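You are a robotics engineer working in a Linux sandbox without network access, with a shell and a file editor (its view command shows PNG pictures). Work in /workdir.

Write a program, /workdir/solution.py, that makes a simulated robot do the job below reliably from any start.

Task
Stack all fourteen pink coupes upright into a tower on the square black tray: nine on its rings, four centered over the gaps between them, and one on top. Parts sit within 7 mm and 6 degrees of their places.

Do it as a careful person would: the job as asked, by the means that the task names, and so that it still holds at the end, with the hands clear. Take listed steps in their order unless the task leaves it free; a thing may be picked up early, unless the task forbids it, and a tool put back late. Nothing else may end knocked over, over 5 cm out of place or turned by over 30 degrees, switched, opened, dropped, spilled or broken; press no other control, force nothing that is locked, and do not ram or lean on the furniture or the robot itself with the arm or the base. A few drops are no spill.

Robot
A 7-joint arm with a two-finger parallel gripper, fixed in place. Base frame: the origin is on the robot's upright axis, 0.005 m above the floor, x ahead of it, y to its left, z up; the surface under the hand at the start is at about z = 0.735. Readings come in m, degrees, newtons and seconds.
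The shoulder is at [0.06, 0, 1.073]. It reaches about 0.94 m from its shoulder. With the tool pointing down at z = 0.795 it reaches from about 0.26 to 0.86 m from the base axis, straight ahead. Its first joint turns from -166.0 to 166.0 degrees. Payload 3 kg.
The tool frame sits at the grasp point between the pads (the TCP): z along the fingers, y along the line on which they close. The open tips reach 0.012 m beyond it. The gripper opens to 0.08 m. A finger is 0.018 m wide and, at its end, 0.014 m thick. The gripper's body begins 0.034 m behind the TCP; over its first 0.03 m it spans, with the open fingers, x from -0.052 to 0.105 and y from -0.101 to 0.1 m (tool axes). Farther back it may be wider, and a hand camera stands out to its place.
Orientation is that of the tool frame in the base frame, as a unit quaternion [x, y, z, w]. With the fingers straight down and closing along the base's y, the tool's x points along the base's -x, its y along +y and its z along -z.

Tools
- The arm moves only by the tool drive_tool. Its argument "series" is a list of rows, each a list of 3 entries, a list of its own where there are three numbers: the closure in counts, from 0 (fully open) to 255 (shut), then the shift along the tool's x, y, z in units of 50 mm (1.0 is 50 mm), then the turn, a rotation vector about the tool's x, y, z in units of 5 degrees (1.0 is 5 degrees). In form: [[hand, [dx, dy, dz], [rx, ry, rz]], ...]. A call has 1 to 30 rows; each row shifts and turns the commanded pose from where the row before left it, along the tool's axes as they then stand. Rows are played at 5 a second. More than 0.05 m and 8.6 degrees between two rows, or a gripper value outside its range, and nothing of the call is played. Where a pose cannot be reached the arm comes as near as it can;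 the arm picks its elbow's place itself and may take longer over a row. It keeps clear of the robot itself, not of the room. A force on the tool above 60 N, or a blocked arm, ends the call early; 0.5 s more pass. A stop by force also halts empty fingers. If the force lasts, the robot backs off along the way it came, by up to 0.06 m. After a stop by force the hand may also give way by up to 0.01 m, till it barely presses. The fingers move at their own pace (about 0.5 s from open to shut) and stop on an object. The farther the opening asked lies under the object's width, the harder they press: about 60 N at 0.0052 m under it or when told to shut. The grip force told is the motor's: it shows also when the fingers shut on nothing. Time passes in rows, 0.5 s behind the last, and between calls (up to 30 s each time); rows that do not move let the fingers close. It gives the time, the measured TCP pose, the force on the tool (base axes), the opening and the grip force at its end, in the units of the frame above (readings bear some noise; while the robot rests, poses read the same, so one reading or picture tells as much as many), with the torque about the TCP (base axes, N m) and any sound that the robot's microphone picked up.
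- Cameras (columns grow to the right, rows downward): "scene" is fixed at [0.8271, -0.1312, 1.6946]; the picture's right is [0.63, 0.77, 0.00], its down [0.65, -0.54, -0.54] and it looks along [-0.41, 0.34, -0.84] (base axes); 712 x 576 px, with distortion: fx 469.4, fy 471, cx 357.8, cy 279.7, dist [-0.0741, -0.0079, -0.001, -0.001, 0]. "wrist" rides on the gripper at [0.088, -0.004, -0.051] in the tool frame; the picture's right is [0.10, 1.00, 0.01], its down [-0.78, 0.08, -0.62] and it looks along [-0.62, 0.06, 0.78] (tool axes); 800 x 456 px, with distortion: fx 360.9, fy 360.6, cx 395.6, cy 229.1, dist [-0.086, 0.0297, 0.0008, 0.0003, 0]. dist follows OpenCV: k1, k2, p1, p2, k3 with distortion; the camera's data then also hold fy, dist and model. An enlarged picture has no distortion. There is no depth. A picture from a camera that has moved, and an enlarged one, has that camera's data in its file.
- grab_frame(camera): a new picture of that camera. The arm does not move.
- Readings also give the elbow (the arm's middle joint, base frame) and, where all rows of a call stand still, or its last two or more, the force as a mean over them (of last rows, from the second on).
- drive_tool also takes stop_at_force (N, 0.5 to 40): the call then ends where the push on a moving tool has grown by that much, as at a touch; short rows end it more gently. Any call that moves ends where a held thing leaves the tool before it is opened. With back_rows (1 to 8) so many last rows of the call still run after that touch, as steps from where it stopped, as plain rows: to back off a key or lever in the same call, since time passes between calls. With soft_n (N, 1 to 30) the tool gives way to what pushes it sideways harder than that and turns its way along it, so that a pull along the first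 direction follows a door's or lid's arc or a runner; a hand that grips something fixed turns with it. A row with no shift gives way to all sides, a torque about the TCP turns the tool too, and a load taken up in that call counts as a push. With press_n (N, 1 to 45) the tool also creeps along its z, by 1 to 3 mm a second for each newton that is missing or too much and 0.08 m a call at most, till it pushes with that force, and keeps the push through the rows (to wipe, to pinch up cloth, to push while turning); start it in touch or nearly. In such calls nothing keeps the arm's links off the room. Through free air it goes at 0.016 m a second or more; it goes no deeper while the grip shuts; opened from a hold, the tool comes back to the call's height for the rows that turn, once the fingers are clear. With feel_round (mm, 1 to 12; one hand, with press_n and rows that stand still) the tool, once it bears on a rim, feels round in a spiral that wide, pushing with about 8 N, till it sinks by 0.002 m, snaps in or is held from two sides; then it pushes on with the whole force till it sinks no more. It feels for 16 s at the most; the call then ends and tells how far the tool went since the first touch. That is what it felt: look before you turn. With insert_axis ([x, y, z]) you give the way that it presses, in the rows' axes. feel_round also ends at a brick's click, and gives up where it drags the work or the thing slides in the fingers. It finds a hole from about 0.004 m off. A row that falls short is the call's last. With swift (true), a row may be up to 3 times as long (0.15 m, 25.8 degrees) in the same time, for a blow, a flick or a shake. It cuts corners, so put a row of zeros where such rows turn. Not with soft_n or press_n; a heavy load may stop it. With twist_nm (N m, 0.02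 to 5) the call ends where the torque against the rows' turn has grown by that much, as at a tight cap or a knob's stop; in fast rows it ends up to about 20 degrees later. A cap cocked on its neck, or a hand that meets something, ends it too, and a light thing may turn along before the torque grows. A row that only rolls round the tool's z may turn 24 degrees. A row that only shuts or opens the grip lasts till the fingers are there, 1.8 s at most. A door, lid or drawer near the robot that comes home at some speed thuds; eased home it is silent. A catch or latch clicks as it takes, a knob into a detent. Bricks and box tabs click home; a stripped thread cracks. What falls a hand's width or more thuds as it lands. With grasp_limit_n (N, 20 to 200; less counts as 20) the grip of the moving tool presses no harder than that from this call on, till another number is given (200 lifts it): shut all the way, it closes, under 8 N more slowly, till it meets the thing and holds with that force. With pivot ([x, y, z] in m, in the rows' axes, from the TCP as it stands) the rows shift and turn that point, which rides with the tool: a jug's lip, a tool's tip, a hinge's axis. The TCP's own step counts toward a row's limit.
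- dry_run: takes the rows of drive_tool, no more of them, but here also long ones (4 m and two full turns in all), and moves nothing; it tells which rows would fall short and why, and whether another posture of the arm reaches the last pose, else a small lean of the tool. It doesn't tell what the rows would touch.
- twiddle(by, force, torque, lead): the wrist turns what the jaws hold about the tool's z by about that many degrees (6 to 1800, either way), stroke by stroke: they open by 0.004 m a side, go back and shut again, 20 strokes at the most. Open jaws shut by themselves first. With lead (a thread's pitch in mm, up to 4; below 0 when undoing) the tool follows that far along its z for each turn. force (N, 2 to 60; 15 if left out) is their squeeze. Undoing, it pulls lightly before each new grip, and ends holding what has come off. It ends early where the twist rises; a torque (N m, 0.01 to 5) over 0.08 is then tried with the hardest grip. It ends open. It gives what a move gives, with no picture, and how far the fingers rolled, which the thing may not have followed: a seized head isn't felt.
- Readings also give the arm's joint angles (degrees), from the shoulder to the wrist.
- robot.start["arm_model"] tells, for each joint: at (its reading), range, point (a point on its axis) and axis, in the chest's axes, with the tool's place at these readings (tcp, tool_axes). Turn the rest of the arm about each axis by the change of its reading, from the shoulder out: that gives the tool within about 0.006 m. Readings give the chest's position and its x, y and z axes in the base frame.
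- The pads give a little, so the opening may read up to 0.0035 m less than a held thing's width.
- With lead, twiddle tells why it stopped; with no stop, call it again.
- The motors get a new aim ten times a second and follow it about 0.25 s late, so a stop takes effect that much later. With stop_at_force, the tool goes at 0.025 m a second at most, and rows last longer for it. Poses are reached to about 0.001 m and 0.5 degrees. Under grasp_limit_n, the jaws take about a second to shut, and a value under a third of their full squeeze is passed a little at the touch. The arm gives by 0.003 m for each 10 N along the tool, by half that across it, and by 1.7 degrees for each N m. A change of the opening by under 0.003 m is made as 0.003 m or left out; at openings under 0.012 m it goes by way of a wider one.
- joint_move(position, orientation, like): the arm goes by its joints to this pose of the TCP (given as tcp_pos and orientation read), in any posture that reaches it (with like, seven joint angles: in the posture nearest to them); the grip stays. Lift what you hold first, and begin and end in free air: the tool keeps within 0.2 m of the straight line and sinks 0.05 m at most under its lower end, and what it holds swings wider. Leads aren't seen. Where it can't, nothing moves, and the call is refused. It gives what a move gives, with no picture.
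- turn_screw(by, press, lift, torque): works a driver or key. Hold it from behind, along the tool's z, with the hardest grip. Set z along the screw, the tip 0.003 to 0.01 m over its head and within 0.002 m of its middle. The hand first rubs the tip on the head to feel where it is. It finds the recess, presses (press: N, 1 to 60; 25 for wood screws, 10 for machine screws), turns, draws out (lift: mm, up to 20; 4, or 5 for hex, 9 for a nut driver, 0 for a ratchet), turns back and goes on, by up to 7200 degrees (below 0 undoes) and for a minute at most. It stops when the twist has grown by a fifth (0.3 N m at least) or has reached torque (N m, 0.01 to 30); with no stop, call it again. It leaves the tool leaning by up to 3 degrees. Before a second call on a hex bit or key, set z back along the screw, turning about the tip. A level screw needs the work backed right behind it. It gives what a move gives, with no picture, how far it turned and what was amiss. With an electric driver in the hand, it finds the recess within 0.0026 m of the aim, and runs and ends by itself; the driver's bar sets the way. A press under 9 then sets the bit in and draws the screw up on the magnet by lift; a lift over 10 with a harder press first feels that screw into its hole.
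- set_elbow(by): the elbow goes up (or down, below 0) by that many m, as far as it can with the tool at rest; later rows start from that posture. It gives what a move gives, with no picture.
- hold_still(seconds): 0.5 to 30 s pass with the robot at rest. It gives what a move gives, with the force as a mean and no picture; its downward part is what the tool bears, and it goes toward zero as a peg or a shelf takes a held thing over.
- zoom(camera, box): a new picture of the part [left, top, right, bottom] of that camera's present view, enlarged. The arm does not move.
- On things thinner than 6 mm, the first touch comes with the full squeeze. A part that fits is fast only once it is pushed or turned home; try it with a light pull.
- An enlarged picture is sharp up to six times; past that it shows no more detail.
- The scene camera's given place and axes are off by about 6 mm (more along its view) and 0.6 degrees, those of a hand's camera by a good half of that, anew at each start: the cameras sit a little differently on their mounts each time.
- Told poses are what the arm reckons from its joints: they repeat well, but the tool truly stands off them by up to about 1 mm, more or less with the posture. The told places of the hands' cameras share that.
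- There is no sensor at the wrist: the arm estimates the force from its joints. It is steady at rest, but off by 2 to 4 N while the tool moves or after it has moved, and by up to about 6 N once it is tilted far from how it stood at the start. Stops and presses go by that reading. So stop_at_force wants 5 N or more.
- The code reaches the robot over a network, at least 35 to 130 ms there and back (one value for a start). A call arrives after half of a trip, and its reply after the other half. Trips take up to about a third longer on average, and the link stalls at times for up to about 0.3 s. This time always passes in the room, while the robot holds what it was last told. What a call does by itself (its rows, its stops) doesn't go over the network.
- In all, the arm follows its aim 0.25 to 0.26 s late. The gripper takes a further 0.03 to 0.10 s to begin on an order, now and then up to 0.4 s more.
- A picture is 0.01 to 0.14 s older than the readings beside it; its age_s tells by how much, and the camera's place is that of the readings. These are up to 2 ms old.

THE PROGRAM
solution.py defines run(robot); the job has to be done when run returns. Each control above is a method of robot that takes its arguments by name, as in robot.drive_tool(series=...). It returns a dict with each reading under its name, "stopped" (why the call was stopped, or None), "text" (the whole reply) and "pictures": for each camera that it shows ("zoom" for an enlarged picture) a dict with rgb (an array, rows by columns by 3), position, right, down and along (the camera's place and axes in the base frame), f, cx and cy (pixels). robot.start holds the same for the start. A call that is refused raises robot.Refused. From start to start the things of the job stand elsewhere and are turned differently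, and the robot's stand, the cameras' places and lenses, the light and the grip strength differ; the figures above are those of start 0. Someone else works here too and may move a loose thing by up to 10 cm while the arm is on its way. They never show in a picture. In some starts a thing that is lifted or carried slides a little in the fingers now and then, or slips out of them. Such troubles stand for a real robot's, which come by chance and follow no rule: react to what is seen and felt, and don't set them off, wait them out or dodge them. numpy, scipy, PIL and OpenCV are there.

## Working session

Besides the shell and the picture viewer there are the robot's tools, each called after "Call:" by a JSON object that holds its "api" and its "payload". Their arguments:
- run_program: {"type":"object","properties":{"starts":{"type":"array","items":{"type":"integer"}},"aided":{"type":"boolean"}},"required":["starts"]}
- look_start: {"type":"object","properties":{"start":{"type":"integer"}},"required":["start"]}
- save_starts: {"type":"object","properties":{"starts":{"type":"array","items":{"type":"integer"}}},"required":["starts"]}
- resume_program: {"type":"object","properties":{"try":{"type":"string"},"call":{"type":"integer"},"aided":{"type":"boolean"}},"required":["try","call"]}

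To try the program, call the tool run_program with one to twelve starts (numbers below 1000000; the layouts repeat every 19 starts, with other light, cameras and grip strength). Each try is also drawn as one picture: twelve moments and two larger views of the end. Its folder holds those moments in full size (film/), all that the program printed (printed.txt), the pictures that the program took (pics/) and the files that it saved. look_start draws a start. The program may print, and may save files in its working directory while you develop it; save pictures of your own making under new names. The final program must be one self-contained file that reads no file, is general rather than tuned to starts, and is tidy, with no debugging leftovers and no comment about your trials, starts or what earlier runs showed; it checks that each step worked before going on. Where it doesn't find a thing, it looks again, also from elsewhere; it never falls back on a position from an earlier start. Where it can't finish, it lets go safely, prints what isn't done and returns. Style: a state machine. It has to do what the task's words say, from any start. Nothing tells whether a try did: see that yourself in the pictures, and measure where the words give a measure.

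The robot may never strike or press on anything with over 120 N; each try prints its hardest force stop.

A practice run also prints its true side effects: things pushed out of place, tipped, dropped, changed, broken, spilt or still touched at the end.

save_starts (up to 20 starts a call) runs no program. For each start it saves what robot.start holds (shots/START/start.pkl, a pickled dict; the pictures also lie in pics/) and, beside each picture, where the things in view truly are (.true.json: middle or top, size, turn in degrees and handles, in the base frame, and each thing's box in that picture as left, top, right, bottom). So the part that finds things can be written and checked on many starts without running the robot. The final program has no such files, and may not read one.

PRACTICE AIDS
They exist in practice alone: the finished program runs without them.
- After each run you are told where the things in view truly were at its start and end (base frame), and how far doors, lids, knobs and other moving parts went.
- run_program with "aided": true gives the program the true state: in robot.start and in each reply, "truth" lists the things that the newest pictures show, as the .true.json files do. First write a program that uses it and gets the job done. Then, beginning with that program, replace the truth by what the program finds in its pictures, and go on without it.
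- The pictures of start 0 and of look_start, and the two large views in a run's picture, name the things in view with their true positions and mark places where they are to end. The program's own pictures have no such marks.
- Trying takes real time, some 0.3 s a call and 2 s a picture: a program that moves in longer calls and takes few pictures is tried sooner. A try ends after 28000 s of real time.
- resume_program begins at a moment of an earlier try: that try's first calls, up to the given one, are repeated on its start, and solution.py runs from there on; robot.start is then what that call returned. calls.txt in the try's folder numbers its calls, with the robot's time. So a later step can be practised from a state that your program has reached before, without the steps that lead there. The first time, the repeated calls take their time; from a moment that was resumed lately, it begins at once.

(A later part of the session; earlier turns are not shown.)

View /workdir/dev/m.png

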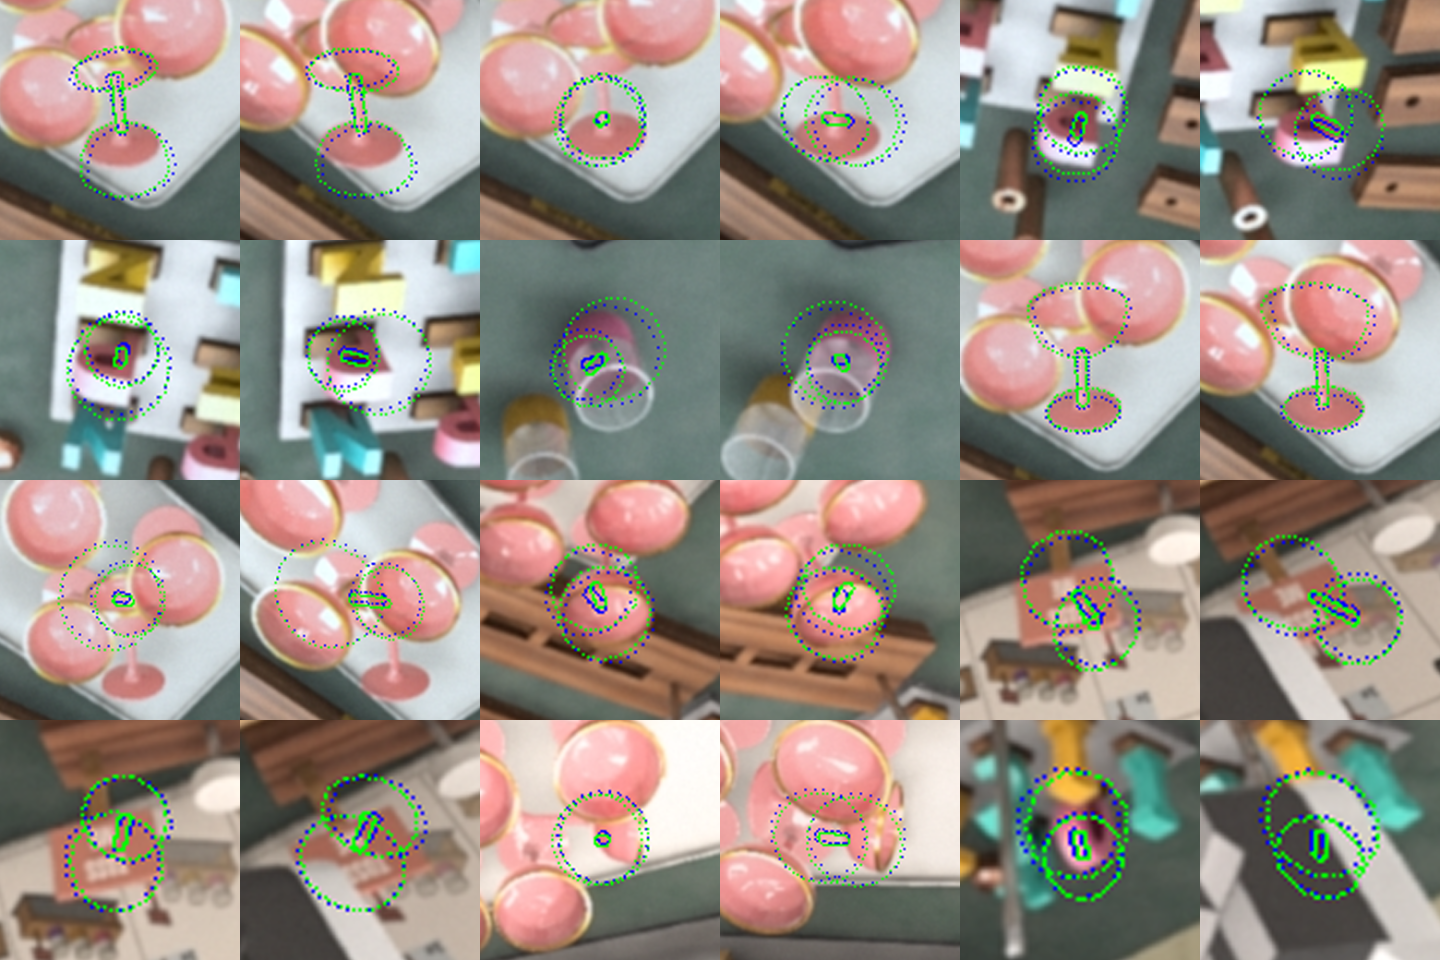

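```bash
cd /workdir && ls && wc -l src/* dev/*.py && cat src/a_head.py src/b_see.py
```

```text
dev
log.txt
pics
runs
shots
solution.py
src
start0
    51 src/a_head.py
   517 src/b_see.py
   141 src/c_arm.py
   523 src/d_task.py
   152 dev/aided1.py
     9 dev/an.py
    13 dev/an2.py
    12 dev/an3.py
    42 dev/base.py
    10 dev/ed.py
    21 dev/ev.py
   125 dev/exp2.py
   128 dev/exp3.py
    58 dev/exp4.py
    76 dev/head.py
    56 dev/lib.py
    13 dev/mont.py
    24 dev/ov.py
    13 dev/ov2.py
    11 dev/pitch.py
    12 dev/t1.py
    25 dev/t10.py
     7 dev/t11.py
     9 dev/t12.py
    30 dev/t13.py
    20 dev/t14.py
    28 dev/t2.py
    18 dev/t3.py
    12 dev/t4.py
    25 dev/t5.py
     7 dev/t6.py
    36 dev/t7.py
    15 dev/t8.py
    18 dev/t9.py
    69 dev/trace.py
  2326 total
"""Stack fourteen coupes into a 9-4-1 tower on the ringed tray.

Lengths are in metres and angles in degrees, in the robot's base frame.
A coupe's centre is the middle of its mouth; its axis runs from foot to mouth.
"""
from collections import Counter
from dataclasses import dataclass, replace
from enum import Enum, auto
from itertools import islice, product

import cv2
import numpy as np
from scipy.ndimage import gaussian_filter, gaussian_filter1d, maximum_filter
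from scipy.optimize import least_squares
from scipy.spatial.transform import Rotation

UP = np.array([0.0, 0.0, 1.0])
RINGS = [(i, j) for i in (-1, 0, 1) for j in (-1, 0, 1)]

# Places as (i, j, tier), in an order that always leaves room for the fingers.
PLACES = [(0, 0, 0), (1, 0, 0), (0, 1, 0), (0, -1, 0), (-1, 0, 0),
          (1, 1, 0), (1, -1, 0), (-1, 1, 0), (-1, -1, 0),
          (0.5, 0.5, 1), (0.5, -0.5, 1), (-0.5, 0.5, 1), (-0.5, -0.5, 1),
          (0, 0, 2)]

# Proportions of the set; its size is measured from the pitch of the rings.
RING_PER_PITCH = 0.431
WIDTH_PER_PITCH = 0.949
HEIGHT_PER_WIDTH = 1.296
RIM_CIRCLE = (0.49, 0.024)      # radius and depth under the mouth, in widths
BOWL = [(0.5, 0.0), (0.502, 0.055), (0.473, 0.2), (0.398, 0.35), (0.265, 0.46), (0.07, 0.53)]
STEM = [(0.055, depth) for depth in (0.53, 0.7, 0.87, 1.04, 1.2)]
FOOT = [(0.1, 1.22), (0.418, 1.283)]

# What a fit may change, out of a coupe's x, y, z and two tilts.
LEVEL, SHIFT, PINCHED, FREE = [0, 1], [0, 1, 2], [2, 3, 4], [0, 1, 2, 3, 4]

SURFACE_GUESS = 0.74            # seeds the first look only; the height is then measured
FINGER_REACH = 0.012            # from the TCP to the fingertips
GRIP_DEPTH = 0.005              # the rim lies this far up the pads, clear of their grooves
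GRIP_PLAY = 0.012               # of the open jaws over a coupe's width, to take it
RELEASE_PLAY = 0.008            # and to let it go
GRIP_FORCE = 20
TOUCH_FORCE = 6
LIP_HEIGHT = 0.008              # of the trays' edges over their floors
POST_HEIGHT = 0.2               # allowed for thin upright things on the table
TRAVEL_HEIGHT = 0.19            # of the TCP, with the gripper's body above the posts
SURVEY_HEIGHT = 0.37
TWIST_RANGE = (-105, 195)       # of the hand, from pointing away from the shoulder
GOOD_FIT = 0.0035               # a coupe farther off than this is set down anew
TOLERANCE = 0.0065


# ---------------------------------------------------------------- geometry

def unit(v):
    return v / np.linalg.norm(v, axis=-1, keepdims=True)


def wrap(angle, low=-180.0):
    return (angle - low) % 360.0 + low


def flat_distance(a, b):
    return np.linalg.norm((np.asarray(a) - b)[..., :2], axis=-1)


def at_height(point, z):
    return np.array([point[0], point[1], z])


def at_level(v):
    return v * [1.0, 1.0, 0.0]


def bearing(angle):
    """Level unit vectors at the given angles."""
    a = np.radians(angle)
    return np.stack([np.cos(a), np.sin(a), np.zeros_like(a)], axis=-1)


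def azimuth(v):
    return np.degrees(np.arctan2(v[1], v[0]))


def tilt_of(axis):
    return np.degrees(np.arccos(np.clip(axis[2], -1, 1)))


def frame_on(axis):
    """Axes whose z is the given one and whose y is level."""
    return Rotation.from_euler("ZY", [azimuth(axis), tilt_of(axis)], degrees=True).as_matrix()


def turn_between(a, b):
    return Rotation.align_vectors([b], [a])[0].as_matrix()


def attitude(yaw, lean=0.0):
    """Tool axes with the camera looking along yaw and the fingers leaning that way from straight down."""
    return Rotation.from_euler("ZY", [yaw, 180.0 - lean], degrees=True).as_matrix()


def lattice(*ranges):
    return np.stack(np.meshgrid(*ranges, indexing="ij"), axis=-1).reshape(-1, len(ranges))


def circle(centre, radius, count, axes=np.eye(3)):
    return centre + radius * bearing(np.arange(count) * 360.0 / count) @ axes.T


def clearance(points, columns):
    """Least distance from points to upright cylinders, given as rows of x, y, top and radius."""
    if len(columns) == 0:
        return np.inf
    aside = flat_distance(points[:, None], columns[:, :3]) - columns[:, 3]
    above = points[:, None, 2] - columns[:, 2]
    outside = np.hypot(np.maximum(aside, 0), np.maximum(above, 0))
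    return np.min(outside + np.minimum(np.maximum(aside, above), 0))


# ------------------------------------------------------------------ vision

class View:
    """A picture, its camera model and the colour maps that the detectors read."""

    def __init__(self, picture, mount=np.zeros(6), hand=()):
        told = np.array([picture["right"], picture["down"], picture["along"]]).T
        self.told_axes = Rotation.from_matrix(told).as_matrix()
        self.told_origin = np.array(picture["position"], float)
        self.focal = np.array([picture["f"], picture.get("fy", picture["f"])])
        self.middle = np.array([picture["cx"], picture["cy"]])
        self.lens = np.array(picture.get("dist", np.zeros(5)), float)
        self.size = np.array(picture["rgb"].shape[1::-1])
        self.hand = list(hand)
        self.remount(mount)
        smooth = cv2.GaussianBlur(picture["rgb"].astype(np.float32), (0, 0), 0.6)
        self.logs = np.log(smooth + 20)
        red, green, blue = cv2.split(self.logs)
        self.light = (red + green + blue) / 3
        self.gold = green - blue
        self.tint = cv2.merge([red - green, green - blue])
        slopes = [cv2.Sobel(smooth, -1, dx, 1 - dx, scale=1 / 1200) for dx in (0, 1)]
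        self.edge = np.sqrt(np.sqrt(np.sum(slopes[0] ** 2 + slopes[1] ** 2, axis=2)))

    def remount(self, mount):
        """Correct the told camera pose by a shift and a turn (radians) in its own axes."""
        self.origin = self.told_origin + self.told_axes @ mount[:3]
        self.axes = self.told_axes @ Rotation.from_rotvec(mount[3:]).as_matrix()

    def project(self, points):
        local = (points - self.origin) @ self.axes
        depth = np.maximum(local[..., 2], 1e-4)
        x, y = local[..., 0] / depth, local[..., 1] / depth
        k1, k2, p1, p2, k3 = self.lens
        r2 = np.minimum(x * x + y * y, 3.0)
        gain = 1 + r2 * (k1 + r2 * (k2 + r2 * k3)) + np.clip(2 * (p1 * y + p2 * x), -0.02, 0.02)
        return np.stack([x * gain + p2 * r2, y * gain + p1 * r2], axis=-1) * self.focal + self.middle

    def rays(self, pixels):
        """Lines of sight through pixels, in the camera's own axes."""
        bent = ((pixels - self.middle) / self.focal).reshape(-1, 1, 2)
        flat = cv2.undistortPointsIter(bent, np.eye(3), self.lens, None, None,
                                       (cv2.TERM_CRITERIA_COUNT, 20, 0)).reshape(-1, 2)
        return np.column_stack([flat, np.ones(len(flat))])

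    def land(self, rays, z):
        """Where lines of sight meet the level plane at height z."""
        lines = rays @ self.axes.T
        return self.origin + lines * (z - self.origin[2]) / lines[:, 2:]

    def contains(self, pixels, margin=2):
        return np.all((pixels >= margin) & (pixels <= self.size - 1 - margin), axis=-1)

    def depth(self, points):
        return (points - self.origin) @ self.axes[:, 2]

    def scale(self, point):
        """Pixels per metre at a point."""
        return self.focal[0] / max(self.depth(point), 0.02)

    def contour(self, solid, count):
        """A loop of points along the outline that a convex solid shows."""
        corners = cv2.convexHull(self.project(solid).astype(np.float32), returnPoints=False).ravel()
        loop = solid[np.append(corners, corners[0])]
        way = np.append(0, np.cumsum(np.linalg.norm(np.diff(self.project(loop), axis=0), axis=1)))
        return np.column_stack([np.interp(np.arange(count) * way[-1] / count, way, values) for values in loop.T])

    def hidden(self, solids=()):
        """A mask of the hand and of other convex solids, each given as points on it."""
        mask = np.zeros(self.size[::-1], np.uint8)
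        for solid in self.hand + list(solids):
            pixels = np.clip(self.project(solid), -3000, 3000).round().astype(np.int32)
            if self.contains(pixels).any():
                cv2.fillConvexPoly(mask, cv2.convexHull(pixels), 1)
        return mask

    def shows(self, points, solids):
        """Which points of a thing are in the picture, and behind neither the hand nor a nearer solid."""
        distance = np.linalg.norm(points.mean(axis=0) - self.origin)
        nearer = [solid for solid in solids if np.linalg.norm(solid.mean(axis=0) - self.origin) < distance]
        pixels = self.project(points)
        return self.contains(pixels, 6) & (sample(self.hidden(nearer), pixels) == 0)


def sample(image, pixels):
    """An image's values at an array of pixels of any shape."""
    flat = np.clip(pixels, -1, 9999).astype(np.float32).reshape(-1, 2)
    sheet = np.pad(flat, ((0, -len(flat) % 1024), (0, 0))).reshape(-1, 1024, 2)
    values = cv2.remap(image, sheet, None, cv2.INTER_LINEAR, borderMode=cv2.BORDER_REPLICATE)
    return values.reshape(-1, *image.shape[2:])[:len(flat)].reshape(pixels.shape[:-1] + image.shape[2:])


class Plan:
    """A view redrawn as if seen from above, on a level square round a point."""

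    def __init__(self, view, centre, reach, cell):
        steps = np.arange(-reach, reach, cell)
        x, y = np.meshgrid(steps, steps, indexing="ij")
        self.cell = cell
        self.points = centre + np.stack([x, y, np.zeros_like(x)], axis=-1)
        self.pixels = view.project(self.points)
        self.seen = view.contains(self.pixels).astype(np.float32)

    def draw(self, image):
        return sample(image, self.pixels)

    def lines(self, image, width, full):
        """Strength (0 to 1) of thin lines that stand out in a colour map."""
        size = 2 * int(width / self.cell) + 1
        disc = cv2.getStructuringElement(cv2.MORPH_ELLIPSE, (size, size))
        ridge = cv2.morphologyEx(self.draw(image), cv2.MORPH_TOPHAT, disc)
        return np.minimum(ridge / full, 1) * self.seen

    def round_mean(self, layer, inner, outer):
        """Mean of a layer over an annulus round every cell."""
        count = int(outer / self.cell) + 2
        distance = np.hypot(*np.mgrid[-count:count + 1, -count:count + 1]) * self.cell
        kernel = np.clip(np.minimum(distance - inner, outer - distance) / self.cell + 1, 0, 1)
        return cv2.filter2D(layer, -1, (kernel / kernel.sum()).astype(np.float32),
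                            borderType=cv2.BORDER_CONSTANT)

    def peaks(self, score, spacing, least):
        """Cells of the local maxima, the best first."""
        tops = (score == maximum_filter(score, 2 * int(spacing / self.cell) + 1)) & (score > least)
        return np.argwhere(tops)[np.argsort(-score[tops])]


def trace(view, image, loop, width, search, least):
    """Look across the picture of a loop of points for a thin line in a colour map.

    Gives the line's pixels, the directions looked in, and where it was found."""
    pixels = view.project(loop)
    along = np.roll(pixels, -1, axis=0) - np.roll(pixels, 1, axis=0)
    across = unit(along[:, ::-1] * [1, -1] + 1e-9)
    scale = view.scale(loop.mean(axis=0))
    step = max(width * scale, 2.2) / 8
    span = int(search * scale / step) + 2
    offsets = np.arange(-span - 10, span + 11) * step
    profile = sample(image, pixels[:, None] + offsets[:, None] * across[:, None])
    profile = gaussian_filter1d(profile, 2.5, axis=1)
    middle = profile[:, 10:-10]
    ridge = middle - np.maximum(profile[:, :-20], profile[:, 20:])
    crest = (middle >= profile[:, 9:-11]) & (middle > profile[:, 11:-9])
    nearness = 1 - 0.5 * np.linspace(-1, 1, 2 * span + 1) ** 2
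    best = np.argmax(np.where(crest, ridge, 0) * nearness, axis=1)
    rows = np.arange(len(loop))
    before, top, after = (profile[rows, best + k] for k in (9, 10, 11))
    fine = np.clip(0.5 * (after - before) / np.maximum(2 * top - before - after, 1e-6), -1, 1)
    found = pixels + (offsets[best + 10] + fine * step)[:, None] * across
    return found, across, crest[rows, best] & (ridge[rows, best] > least) & view.contains(found, 4)


@dataclass
class Tray:
    """The three-by-three pattern of rings on the black tray."""
    centre: np.ndarray
    yaw: float
    pitch: float

    def spot(self, i, j):
        return self.centre + self.pitch * (i * bearing(self.yaw) + j * bearing(self.yaw + 90))

    def facing(self, yaw):
        """The same pattern, numbered from the side nearest to yaw."""
        return Tray(self.centre, yaw + (self.yaw - yaw + 45) % 90 - 45, self.pitch)


def find_tray(view, centre, reach, pitches=np.arange(0.048, 0.074, 0.001)):
    """The ring pattern on the level plane round a point, or None."""
    plan = Plan(view, centre, reach, 0.002)
    lines = plan.lines(view.light, 0.006, 0.35)
    yaws = np.arange(0.0, 90.0, 1.5)
    pattern = np.array([[Tray(np.zeros(3), yaw, 1.0).spot(*ring)[:2] for ring in RINGS] for yaw in yaws])
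    best, tray = 0.25, None
    for pitch in pitches:
        radius = RING_PER_PITCH * pitch
        score = plan.round_mean(lines, radius, radius) - plan.round_mean(lines, 0, 0.7 * radius)
        for cell in plan.peaks(score, 0.02, 0.1)[:12]:
            middles = cell + pattern * pitch / plan.cell
            rings = middles[:, :, None] + pattern[:, None] * pitch / plan.cell
            fits = sample(score, rings.reshape(-1, 9, 2)[..., ::-1]).mean(axis=1)
            if fits.max() > best:
                best, k = fits.max(), fits.argmax()
                middle = plan.points[0, 0] + np.r_[middles.reshape(-1, 2)[k], 0] * plan.cell
                tray = Tray(middle, yaws[k // 9], pitch)
    return tray


def trace_rings(view, tray, search=0.004):
    """Lines of sight to points on the rings, and the ring that each belongs to."""
    pixels, owners = [], []
    for ring in RINGS:
        loop = circle(tray.spot(*ring), RING_PER_PITCH * tray.pitch, 36)
        found, _, good = trace(view, view.light, loop, 0.0018, search, 0.2)
        pixels += list(found[good])
        owners += [ring] * good.sum()
    if not pixels:
        return np.zeros((0, 3)), np.zeros((0, 2))
    return view.rays(np.array(pixels)), np.array(owners, float)


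def ring_misses(view, tray, rays, owners):
    middles = tray.spot(owners[:, :1], owners[:, 1:])
    return flat_distance(view.land(rays, tray.centre[2]), middles) - RING_PER_PITCH * tray.pitch


def ring_support(views, tray, coupes=()):
    """How many points of the bare rings the views show where the tray has them, and how many they should."""
    bare = [ring for ring in RINGS if all(flat_distance(c.foot, tray.spot(*ring)) > 0.02 for c in coupes)]
    solids = solids_of(coupes)
    there = due = 0
    for view, ring in product(views, bare):
        loop = circle(tray.spot(*ring), RING_PER_PITCH * tray.pitch, 36)
        found, _, good = trace(view, view.light, loop, 0.0018, 0.004, 0.2)
        close = flat_distance(view.land(view.rays(found), tray.centre[2]), loop) < 0.002
        shown = view.shows(loop, solids)
        there, due = there + np.sum(shown & good & close), due + np.sum(shown)
    return there, due


def rings_agree(views, tray):
    """Whether every view shows the bare tray at this pose."""
    return all(there > 0.6 * due for there, due in (ring_support([view], tray) for view in views))


def robust_fit(misses, guess):
    rough = least_squares(misses, guess, loss="soft_l1", f_scale=0.003, x_scale="jac", gtol=None)
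    return least_squares(misses, rough.x, loss="soft_l1", f_scale=0.0005, x_scale="jac", gtol=None).x


def refine_tray(views, tray):
    """The tray shifted and turned onto the rings that the views show."""
    traces = [trace_rings(view, tray) for view in views]

    def moved(x):
        return Tray(tray.centre + [x[0], x[1], 0], tray.yaw + x[2], tray.pitch)

    def misses(x):
        return np.concatenate([ring_misses(view, moved(x), *traced) for view, traced in zip(views, traces)]
                              + [1e-4 * x])

    return moved(robust_fit(misses, np.zeros(3)))


def calibrate(views, sightings, height=None):
    """The hand camera's mounting error and the tray, from several views of the rings and a felt height."""
    traces = [trace_rings(view, seen) for view, seen in zip(views, sightings)]

    def tray_of(x):
        return Tray(np.r_[x[6:8], x[10] if height is None else height], x[8], x[9])

    def misses(x):
        for view in views:
            view.remount(x[:6])
        rings = [ring_misses(view, tray_of(x), *traced) for view, traced in zip(views, traces)]
        return np.concatenate(rings + [0.05 * x[:6]] * 25)

    first = sightings[0]
    guess = np.r_[np.zeros(6), first.centre[:2], first.yaw, first.pitch, first.centre[2]]
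    x = robust_fit(misses, guess if height is None else guess[:10])
    misses(x)
    return x[:6], tray_of(x)


@dataclass(eq=False)
class Coupe:
    """A coupe's pose and size, and the share of its outline that a fit found."""
    centre: np.ndarray
    axis: np.ndarray
    width: float
    share: float = 0.0

    @property
    def foot(self):
        return self.centre - HEIGHT_PER_WIDTH * self.width * self.axis

    @property
    def upright(self):
        return tilt_of(self.axis) < 4

    def shifted(self, by):
        return replace(self, centre=self.centre + by)

    def out_of(self, position, axes):
        """From the frame of a tool at that pose to the base frame."""
        return replace(self, centre=position + axes @ self.centre, axis=axes @ self.axis)

    def into(self, position, axes):
        """From the base frame to that of a tool at that pose."""
        return replace(self, centre=(self.centre - position) @ axes, axis=self.axis @ axes)

    def distance(self, other):
        return np.linalg.norm(self.centre - other.centre)

    def carries(self, other):
        """Whether the other stands or lies on its mouth."""
        ends = np.array([other.foot, other.centre])
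        return (other.centre[2] > self.centre[2] + 0.25 * self.width and self.upright
                and np.any(flat_distance(ends, self.centre) < 0.88 * self.width))

    def loop(self, part, count):
        radius, depth = part
        return circle(self.centre - depth * self.width * self.axis, radius * self.width, count, frame_on(self.axis))

    def solids(self, count=16):
        """Points on its bowl, its stem and its foot."""
        ring = circle(0, 1, count, frame_on(self.axis))
        return [self.centre + self.width * np.vstack([radius * ring - depth * self.axis for radius, depth in parts])
                for parts in (BOWL, STEM, FOOT)]

    def columns(self):
        """Upright cylinders that cover it."""
        if self.upright:
            return np.array([[*self.centre, self.width / 2]])
        points = np.vstack(self.solids())
        return np.column_stack([points, np.full(len(points), 0.003)])


def solids_of(coupes):
    return [solid for coupe in coupes for solid in coupe.solids()]


def fit_coupe(views, guess, free, whole=False, search=0.004):
    """Fit the free ones of a coupe's x, y, z and two tilts to its gold rim, or to its whole outline as well."""
    coupe = guess
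    for reach in (search, search / 2, 0.0015):
        parts = [(view, coupe.loop(RIM_CIRCLE, 72), view.gold, 0.003, 0.06) for view in views]
        if whole:
            bowl, _, foot = coupe.solids(48)
            parts += [(view, view.contour(solid, 72), view.edge, 0.0012, 0.03)
                      for view in views for solid in (bowl, foot)]
        loops = [part[1] for part in parts]
        slack = np.repeat([max(0.0005 * part[0].scale(coupe.centre), 0.8) for part in parts], 72)
        traces = [trace(view, image, loop, width, reach, least) for view, loop, image, width, least in parts]
        good = np.concatenate([traced[2] for traced in traces])
        if good.sum() < 12:
            return replace(guess, share=0.0)
        hinges = frame_on(coupe.axis)[:, :2] / coupe.width

        def misses(x):
            turn = Rotation.from_rotvec(hinges @ x[3:]).as_matrix()
            moved = [(loop - coupe.centre) @ turn.T + coupe.centre + x[:3] for loop in loops]
            return np.concatenate([np.sum((part[0].project(loop) - found) * across, axis=1)
                                   for part, loop, (found, across, _) in zip(parts, moved, traces)]) / slack

        x = np.zeros(5)
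        start = misses(x)
        slope = np.column_stack([(misses(1e-5 * e) - start) / 1e-5 for e in np.eye(5)[free]])
        for softness in (4, 2, 1, 1):
            weight = good / (1 + ((start + slope @ x[free]) / softness) ** 2)
            x[free] = np.linalg.lstsq(slope * weight[:, None], -start * weight, rcond=1e-3)[0]
        x = np.clip(x, -0.012, 0.012)
        good &= np.abs(misses(x)) < 1.5
        coupe = Coupe(coupe.centre + x[:3], Rotation.from_rotvec(hinges @ x[3:]).apply(coupe.axis), coupe.width)
    framed = sum(part[0].contains(part[0].project(loop), 6).sum() for part, loop in zip(parts, loops))
    return replace(coupe, share=good.sum() / max(framed, 0.6 * len(good)))


def find_upright(view, centre, reach, width):
    """The upright coupes whose mouths lie near the level plane through a point."""
    radius = RIM_CIRCLE[0] * width
    plan = Plan(view, centre, reach, 0.0015)
    lines = plan.lines(view.gold, 0.005, 0.25)
    score = (plan.round_mean(lines, radius - 0.0005, radius + 0.0005)
             - plan.round_mean(lines, 0.3 * radius, 0.75 * radius))
    coupes = []
    for cell in plan.peaks(score, 0.6 * radius, 0.2)[:30]:
        coupe = fit_coupe([view], Coupe(plan.points[tuple(cell)], UP, width), LEVEL)
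        if coupe.share > 0.55 and all(flat_distance(coupe.centre, c.centre) > radius for c in coupes):
            coupes.append(coupe)
    return coupes


def pinkness(views, coupes):
    """For each view, how like the known coupes' colour its pixels are: 1 if alike, -2 if not, 0 if hidden."""
    hidden = [view.hidden(solids_of(coupes)) for view in views]
    bins = [np.clip(view.tint * 32 + 24, 0, 63).astype(int) @ [64, 1] for view in views]
    samples = ([b[mask > view.hidden()] for b, mask, view in zip(bins, hidden, views)],
               [b[mask == 0] for b, mask in zip(bins, hidden)])
    counts = [np.bincount(np.concatenate(part), minlength=4096).reshape(64, 64) for part in samples]
    pink, other = (gaussian_filter(count / max(count.sum(), 1), blur).ravel() for count, blur in zip(counts, (2, 1)))
    likeness = (3 * pink / (pink + other + 1e-6) - 2).astype(np.float32)
    return [likeness[b] * (cv2.dilate(mask, np.ones((5, 5))) == 0) for b, mask in zip(bins, hidden)]


def agreement(views, maps, points):
    """The mean over the views of their maps at some points, drawn toward zero where few views see them."""
    total, count = np.zeros(points.shape[:-1]), np.ones(points.shape[:-1])
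    for view, image in zip(views, maps):
        pixels = view.project(points)
        values = sample(image, pixels) * view.contains(pixels)
        total += values
        count += values != 0
    return total / count


def find_strays(views, known, grid, width):
    """Rough poses, at any tilt, of coupes that would explain the pink that the known ones do not."""
    maps = pinkness(views, known)
    mass = gaussian_filter(np.maximum(agreement(views, maps, grid), 0), 1.2)
    tops = (mass == maximum_filter(mass, 5)) & (mass > 0.25)
    heights = np.linspace(-1, 1, 400)[:, None]
    axes = np.sqrt(1 - heights ** 2) * bearing(137.5 * np.arange(400)) + heights * UP
    frames = np.array([frame_on(axis) for axis in axes])
    shape = np.vstack(Coupe(0.2 * width * UP, UP, width).solids(8))
    nudges = lattice(*[(-1, 0, 1)] * 3)
    strays = []
    for middle in grid[tops][np.argsort(-mass[tops])][:8]:
        for nudge in (0.006, 0.004, 0.003, 0.002):
            poses = shape @ frames.transpose(0, 2, 1)
            best = agreement(views, maps, middle + poses).mean(axis=1).argmax()
            scores = agreement(views, maps, middle + nudge * nudges[:, None] + poses[best]).mean(axis=1)
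            middle = middle + nudge * nudges[scores.argmax()]
        if scores.max() > 0:
            strays.append(Coupe(middle + 0.2 * width * axes[best], axes[best], width, scores.max()))
    return strays


def find_clutter(views, known, points):
    """Those of the points that every view shows in a colour unlike that of the table and the trays."""
    plain = np.median([view.tint[::8, ::8] for view in views], axis=(0, 1, 2))
    maps = [np.where(np.linalg.norm(view.tint - plain, axis=2) > 0.3, 1, -2).astype(np.float32)
            * (cv2.dilate(view.hidden(solids_of(known)), np.ones((9, 9))) == 0) for view in views]
    return points[agreement(views, maps, points) > 0.6]


def find_posts(views, spots):
    """Those of the spots over which views from different sides agree on a tall upright edge."""
    votes, voters, sides = np.zeros(len(spots)), np.zeros(len(spots)), np.zeros_like(spots)
    for view in views:
        sideways = np.cross(UP, unit(at_level(spots - view.origin)))
        hidden = view.hidden()
        edges, count = np.zeros(len(spots)), np.zeros(len(spots))
        for height in np.linspace(0.05, 0.17, 13):
            points = spots + height * UP
            pixels = view.project(points)
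            steps = [1.5 * unit(view.project(points + 0.001 * way) - pixels + 1e-9) for way in (sideways, UP)]
            across, along = (np.linalg.norm(sample(view.logs, pixels + step) - sample(view.logs, pixels - step),
                                            axis=-1) for step in steps)
            seen = view.contains(pixels) & (sample(hidden, pixels) == 0)
            edges += seen * np.clip((across - 1.5 * along) / 0.12, 0, 1)
            count += seen
        voting = count >= 7
        votes += voting * np.log(0.02 + edges / np.maximum(count, 1))
        voters += voting
        sides += voting[:, None] * sideways
    return spots[(np.linalg.norm(sides, axis=1) < 0.99 * voters) & (votes - 0.5 > voters * np.log(0.55))]
```

```bash
cd /workdir && cat src/c_arm.py
```

```text
# --------------------------------------------------------------------- arm

class Arm:
    """Moves, jaws and pictures, in terms of poses in the base frame."""

    def __init__(self, robot):
        self.robot = robot
        self.closure = 0
        self.mount = np.zeros(6)
        self.note(robot.start)
        model = robot.start["arm_model"]
        joints = np.array(model["point"])
        self.shoulder = joints[1] + robot.start["chest position"]
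        self.span = np.linalg.norm(joints[3] - joints[1]) + np.linalg.norm(joints[5] - joints[3])
        hand = np.array(model["tcp"]) - joints[5]
        self.hand_length = abs(hand @ model["axis"][6])
        self.hand_offset = np.sqrt(hand @ hand - self.hand_length ** 2)
        camera = robot.start["pictures"]["wrist"]
        self.eye = (camera["position"] - self.position) @ self.axes
        self.gaze = camera["along"] @ self.axes

    def note(self, reply):
        self.reply = reply
        self.position = np.array(reply["tcp_pos"], float)
        self.axes = Rotation.from_quat(reply["orientation"]).as_matrix()
        self.opening = reply["opening"]

    def direction(self, position):
        return azimuth(position - self.shoulder)

    def twist(self, position, axes):
        return wrap(azimuth(axes[:, 1]) - 90 - self.direction(position), sum(TWIST_RANGE) / 2 - 180)

    def reaches(self, position, axes):
        flange = position - self.hand_length * axes[:, 2] - self.shoulder
        along = flange @ axes[:, 2]
        stretch = np.hypot(along, np.linalg.norm(flange - along * axes[:, 2]) - self.hand_offset)
        return stretch < self.span - 0.012 and TWIST_RANGE[0] <= self.twist(position, axes) <= TWIST_RANGE[1]

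    @staticmethod
    def fingers(opening):
        """Points on each of the two fingers, in the tool frame."""
        tip = lattice(np.linspace(-0.009, 0.009, 5), np.linspace(0, 0.015, 5), [FINGER_REACH, -0.008])
        root = lattice(np.linspace(-0.0105, 0.0105, 3), np.linspace(0, 0.027, 4), [-0.014, -0.026])
        one = np.vstack([tip, root]) + [0, opening / 2, 0]
        return [one, one * [1, -1, 1]]

    def body(self):
        """Points on the gripper's body, its camera and the wrist, in the tool frame."""
        x, y, z = self.eye
        return np.vstack([lattice(np.linspace(-0.032, 0.032, 5), np.linspace(-0.104, 0.104, 15), [-0.036, -0.1]),
                          lattice([-0.052], [-0.025, 0, 0.025], [-0.034, -0.1]),
                          lattice(np.linspace(0.04, x + 0.022, 6), y + np.linspace(-0.026, 0.026, 4),
                                  [z + 0.017, -0.09]),
                          circle(-0.105 * UP, 0.085, 36), circle(-0.2 * UP, 0.07, 18)])

    def rows(self, legs):
        """Rows along straight legs, each given as its end position, end axes and longest step."""
        rows, position, axes = [], self.position, self.axes
        for end, end_axes, step in legs:
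            poses = ((position, axes), (end, end_axes))
            yaws = [self.twist(*pose) + self.direction(pose[0]) for pose in poses]
            leans = [Rotation.from_matrix(attitude(yaw).T @ pose[1]).as_rotvec(degrees=True)
                     for yaw, pose in zip(yaws, poses)]
            turn = abs(yaws[1] - yaws[0]) + np.linalg.norm(leans[1] - leans[0])
            count = int(max(np.linalg.norm(end - position) / step, turn / 8)) + 1
            for share in np.arange(1, count + 1) / count:
                lean = Rotation.from_rotvec(leans[0] + share * (leans[1] - leans[0]), degrees=True)
                after = attitude(yaws[0] + share * (yaws[1] - yaws[0])) @ lean.as_matrix()
                rows.append([self.closure, ((end - position) @ axes / count / 0.05).tolist(),
                             (Rotation.from_matrix(axes.T @ after).as_rotvec(degrees=True) / 5).tolist()])
                axes = after
            position = end
        return rows

    def still(self, count):
        return [[self.closure, [0, 0, 0], [0, 0, 0]]] * count

    def move(self, *legs, **options):
        """Follow the legs and come to rest; tells whether the tool got there unstopped."""
        rows = self.rows(legs) + self.still(1)
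        for first in range(0, len(rows), 30):
            self.note(self.robot.drive_tool(series=rows[first:first + 30], **options))
            if self.reply["stopped"] or "out of reach" in self.reply["text"]:
                break
        return not self.reply["stopped"] and np.linalg.norm(self.position - legs[-1][0]) < 0.006

    def rise(self, by, step=0.025, **options):
        return self.move((self.position + by * UP, self.axes, step), **options)

    def feel(self, position, axes, step=0.002, expected=-np.inf):
        """Creep toward a pose; tells whether something stopped the tool.

        The force estimate is noisy, so a touch counts only at the expected height or when it repeats."""
        last = np.inf
        for _ in range(5):
            self.move((position, axes, step), stop_at_force=TOUCH_FORCE)
            if "as was asked" not in (self.reply["stopped"] or ""):
                break
            if self.position[2] < expected + 0.002 or self.position[2] > last - 0.0015:
                break
            last, step = self.position[2], min(step, 0.002)
        return bool(self.reply["stopped"])

    def aim_jaws(self, opening):
        """Set the opening that the following rows ask for."""
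        self.closure = int(np.clip(round(255 * (1 - opening / 0.08)), 0, 255))

    def set_jaws(self, opening):
        self.aim_jaws(opening)
        self.note(self.robot.drive_tool(series=self.still(1), grasp_limit_n=GRIP_FORCE))

    def straighten(self, height):
        """Undo the roll that the upper arm gathers over many moves, with the tool at least that high."""
        if abs(self.reply["joint angles"][2]) <= 35:
            return
        if self.position[2] < height:
            self.rise(height - self.position[2])
        angles = self.reply["joint angles"]
        like = [self.direction(self.position), 0, 0, angles[3], 0, angles[5], -self.twist(self.position, self.axes)]
        try:
            self.note(self.robot.joint_move(position=self.reply["tcp_pos"], orientation=self.reply["orientation"],
                                            like=[float(angle) for angle in like]))
        except self.robot.Refused:
            print("The arm cannot change its posture here and keeps it.")

    def viewpoint(self, target, height, twist=0.0, lean=0.0):
        """A tool pose at that height from which the hand camera looks at the target."""
        axes = attitude(self.direction(target) + twist, lean)
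        eye, gaze = axes @ self.eye, axes @ self.gaze
        return target - gaze * (target[2] - height - eye[2]) / gaze[2] - eye, axes

    def look(self, load=()):
        """A picture from the hand, which knows what the fingers and their load hide."""
        hand = [solid @ self.axes.T + self.position for solid in self.fingers(self.opening) + list(load)]
        return View(self.robot.grab_frame(camera="wrist")["pictures"]["wrist"], self.mount, hand)

    def overview(self):
        return View(self.robot.grab_frame(camera="scene")["pictures"]["scene"])
```

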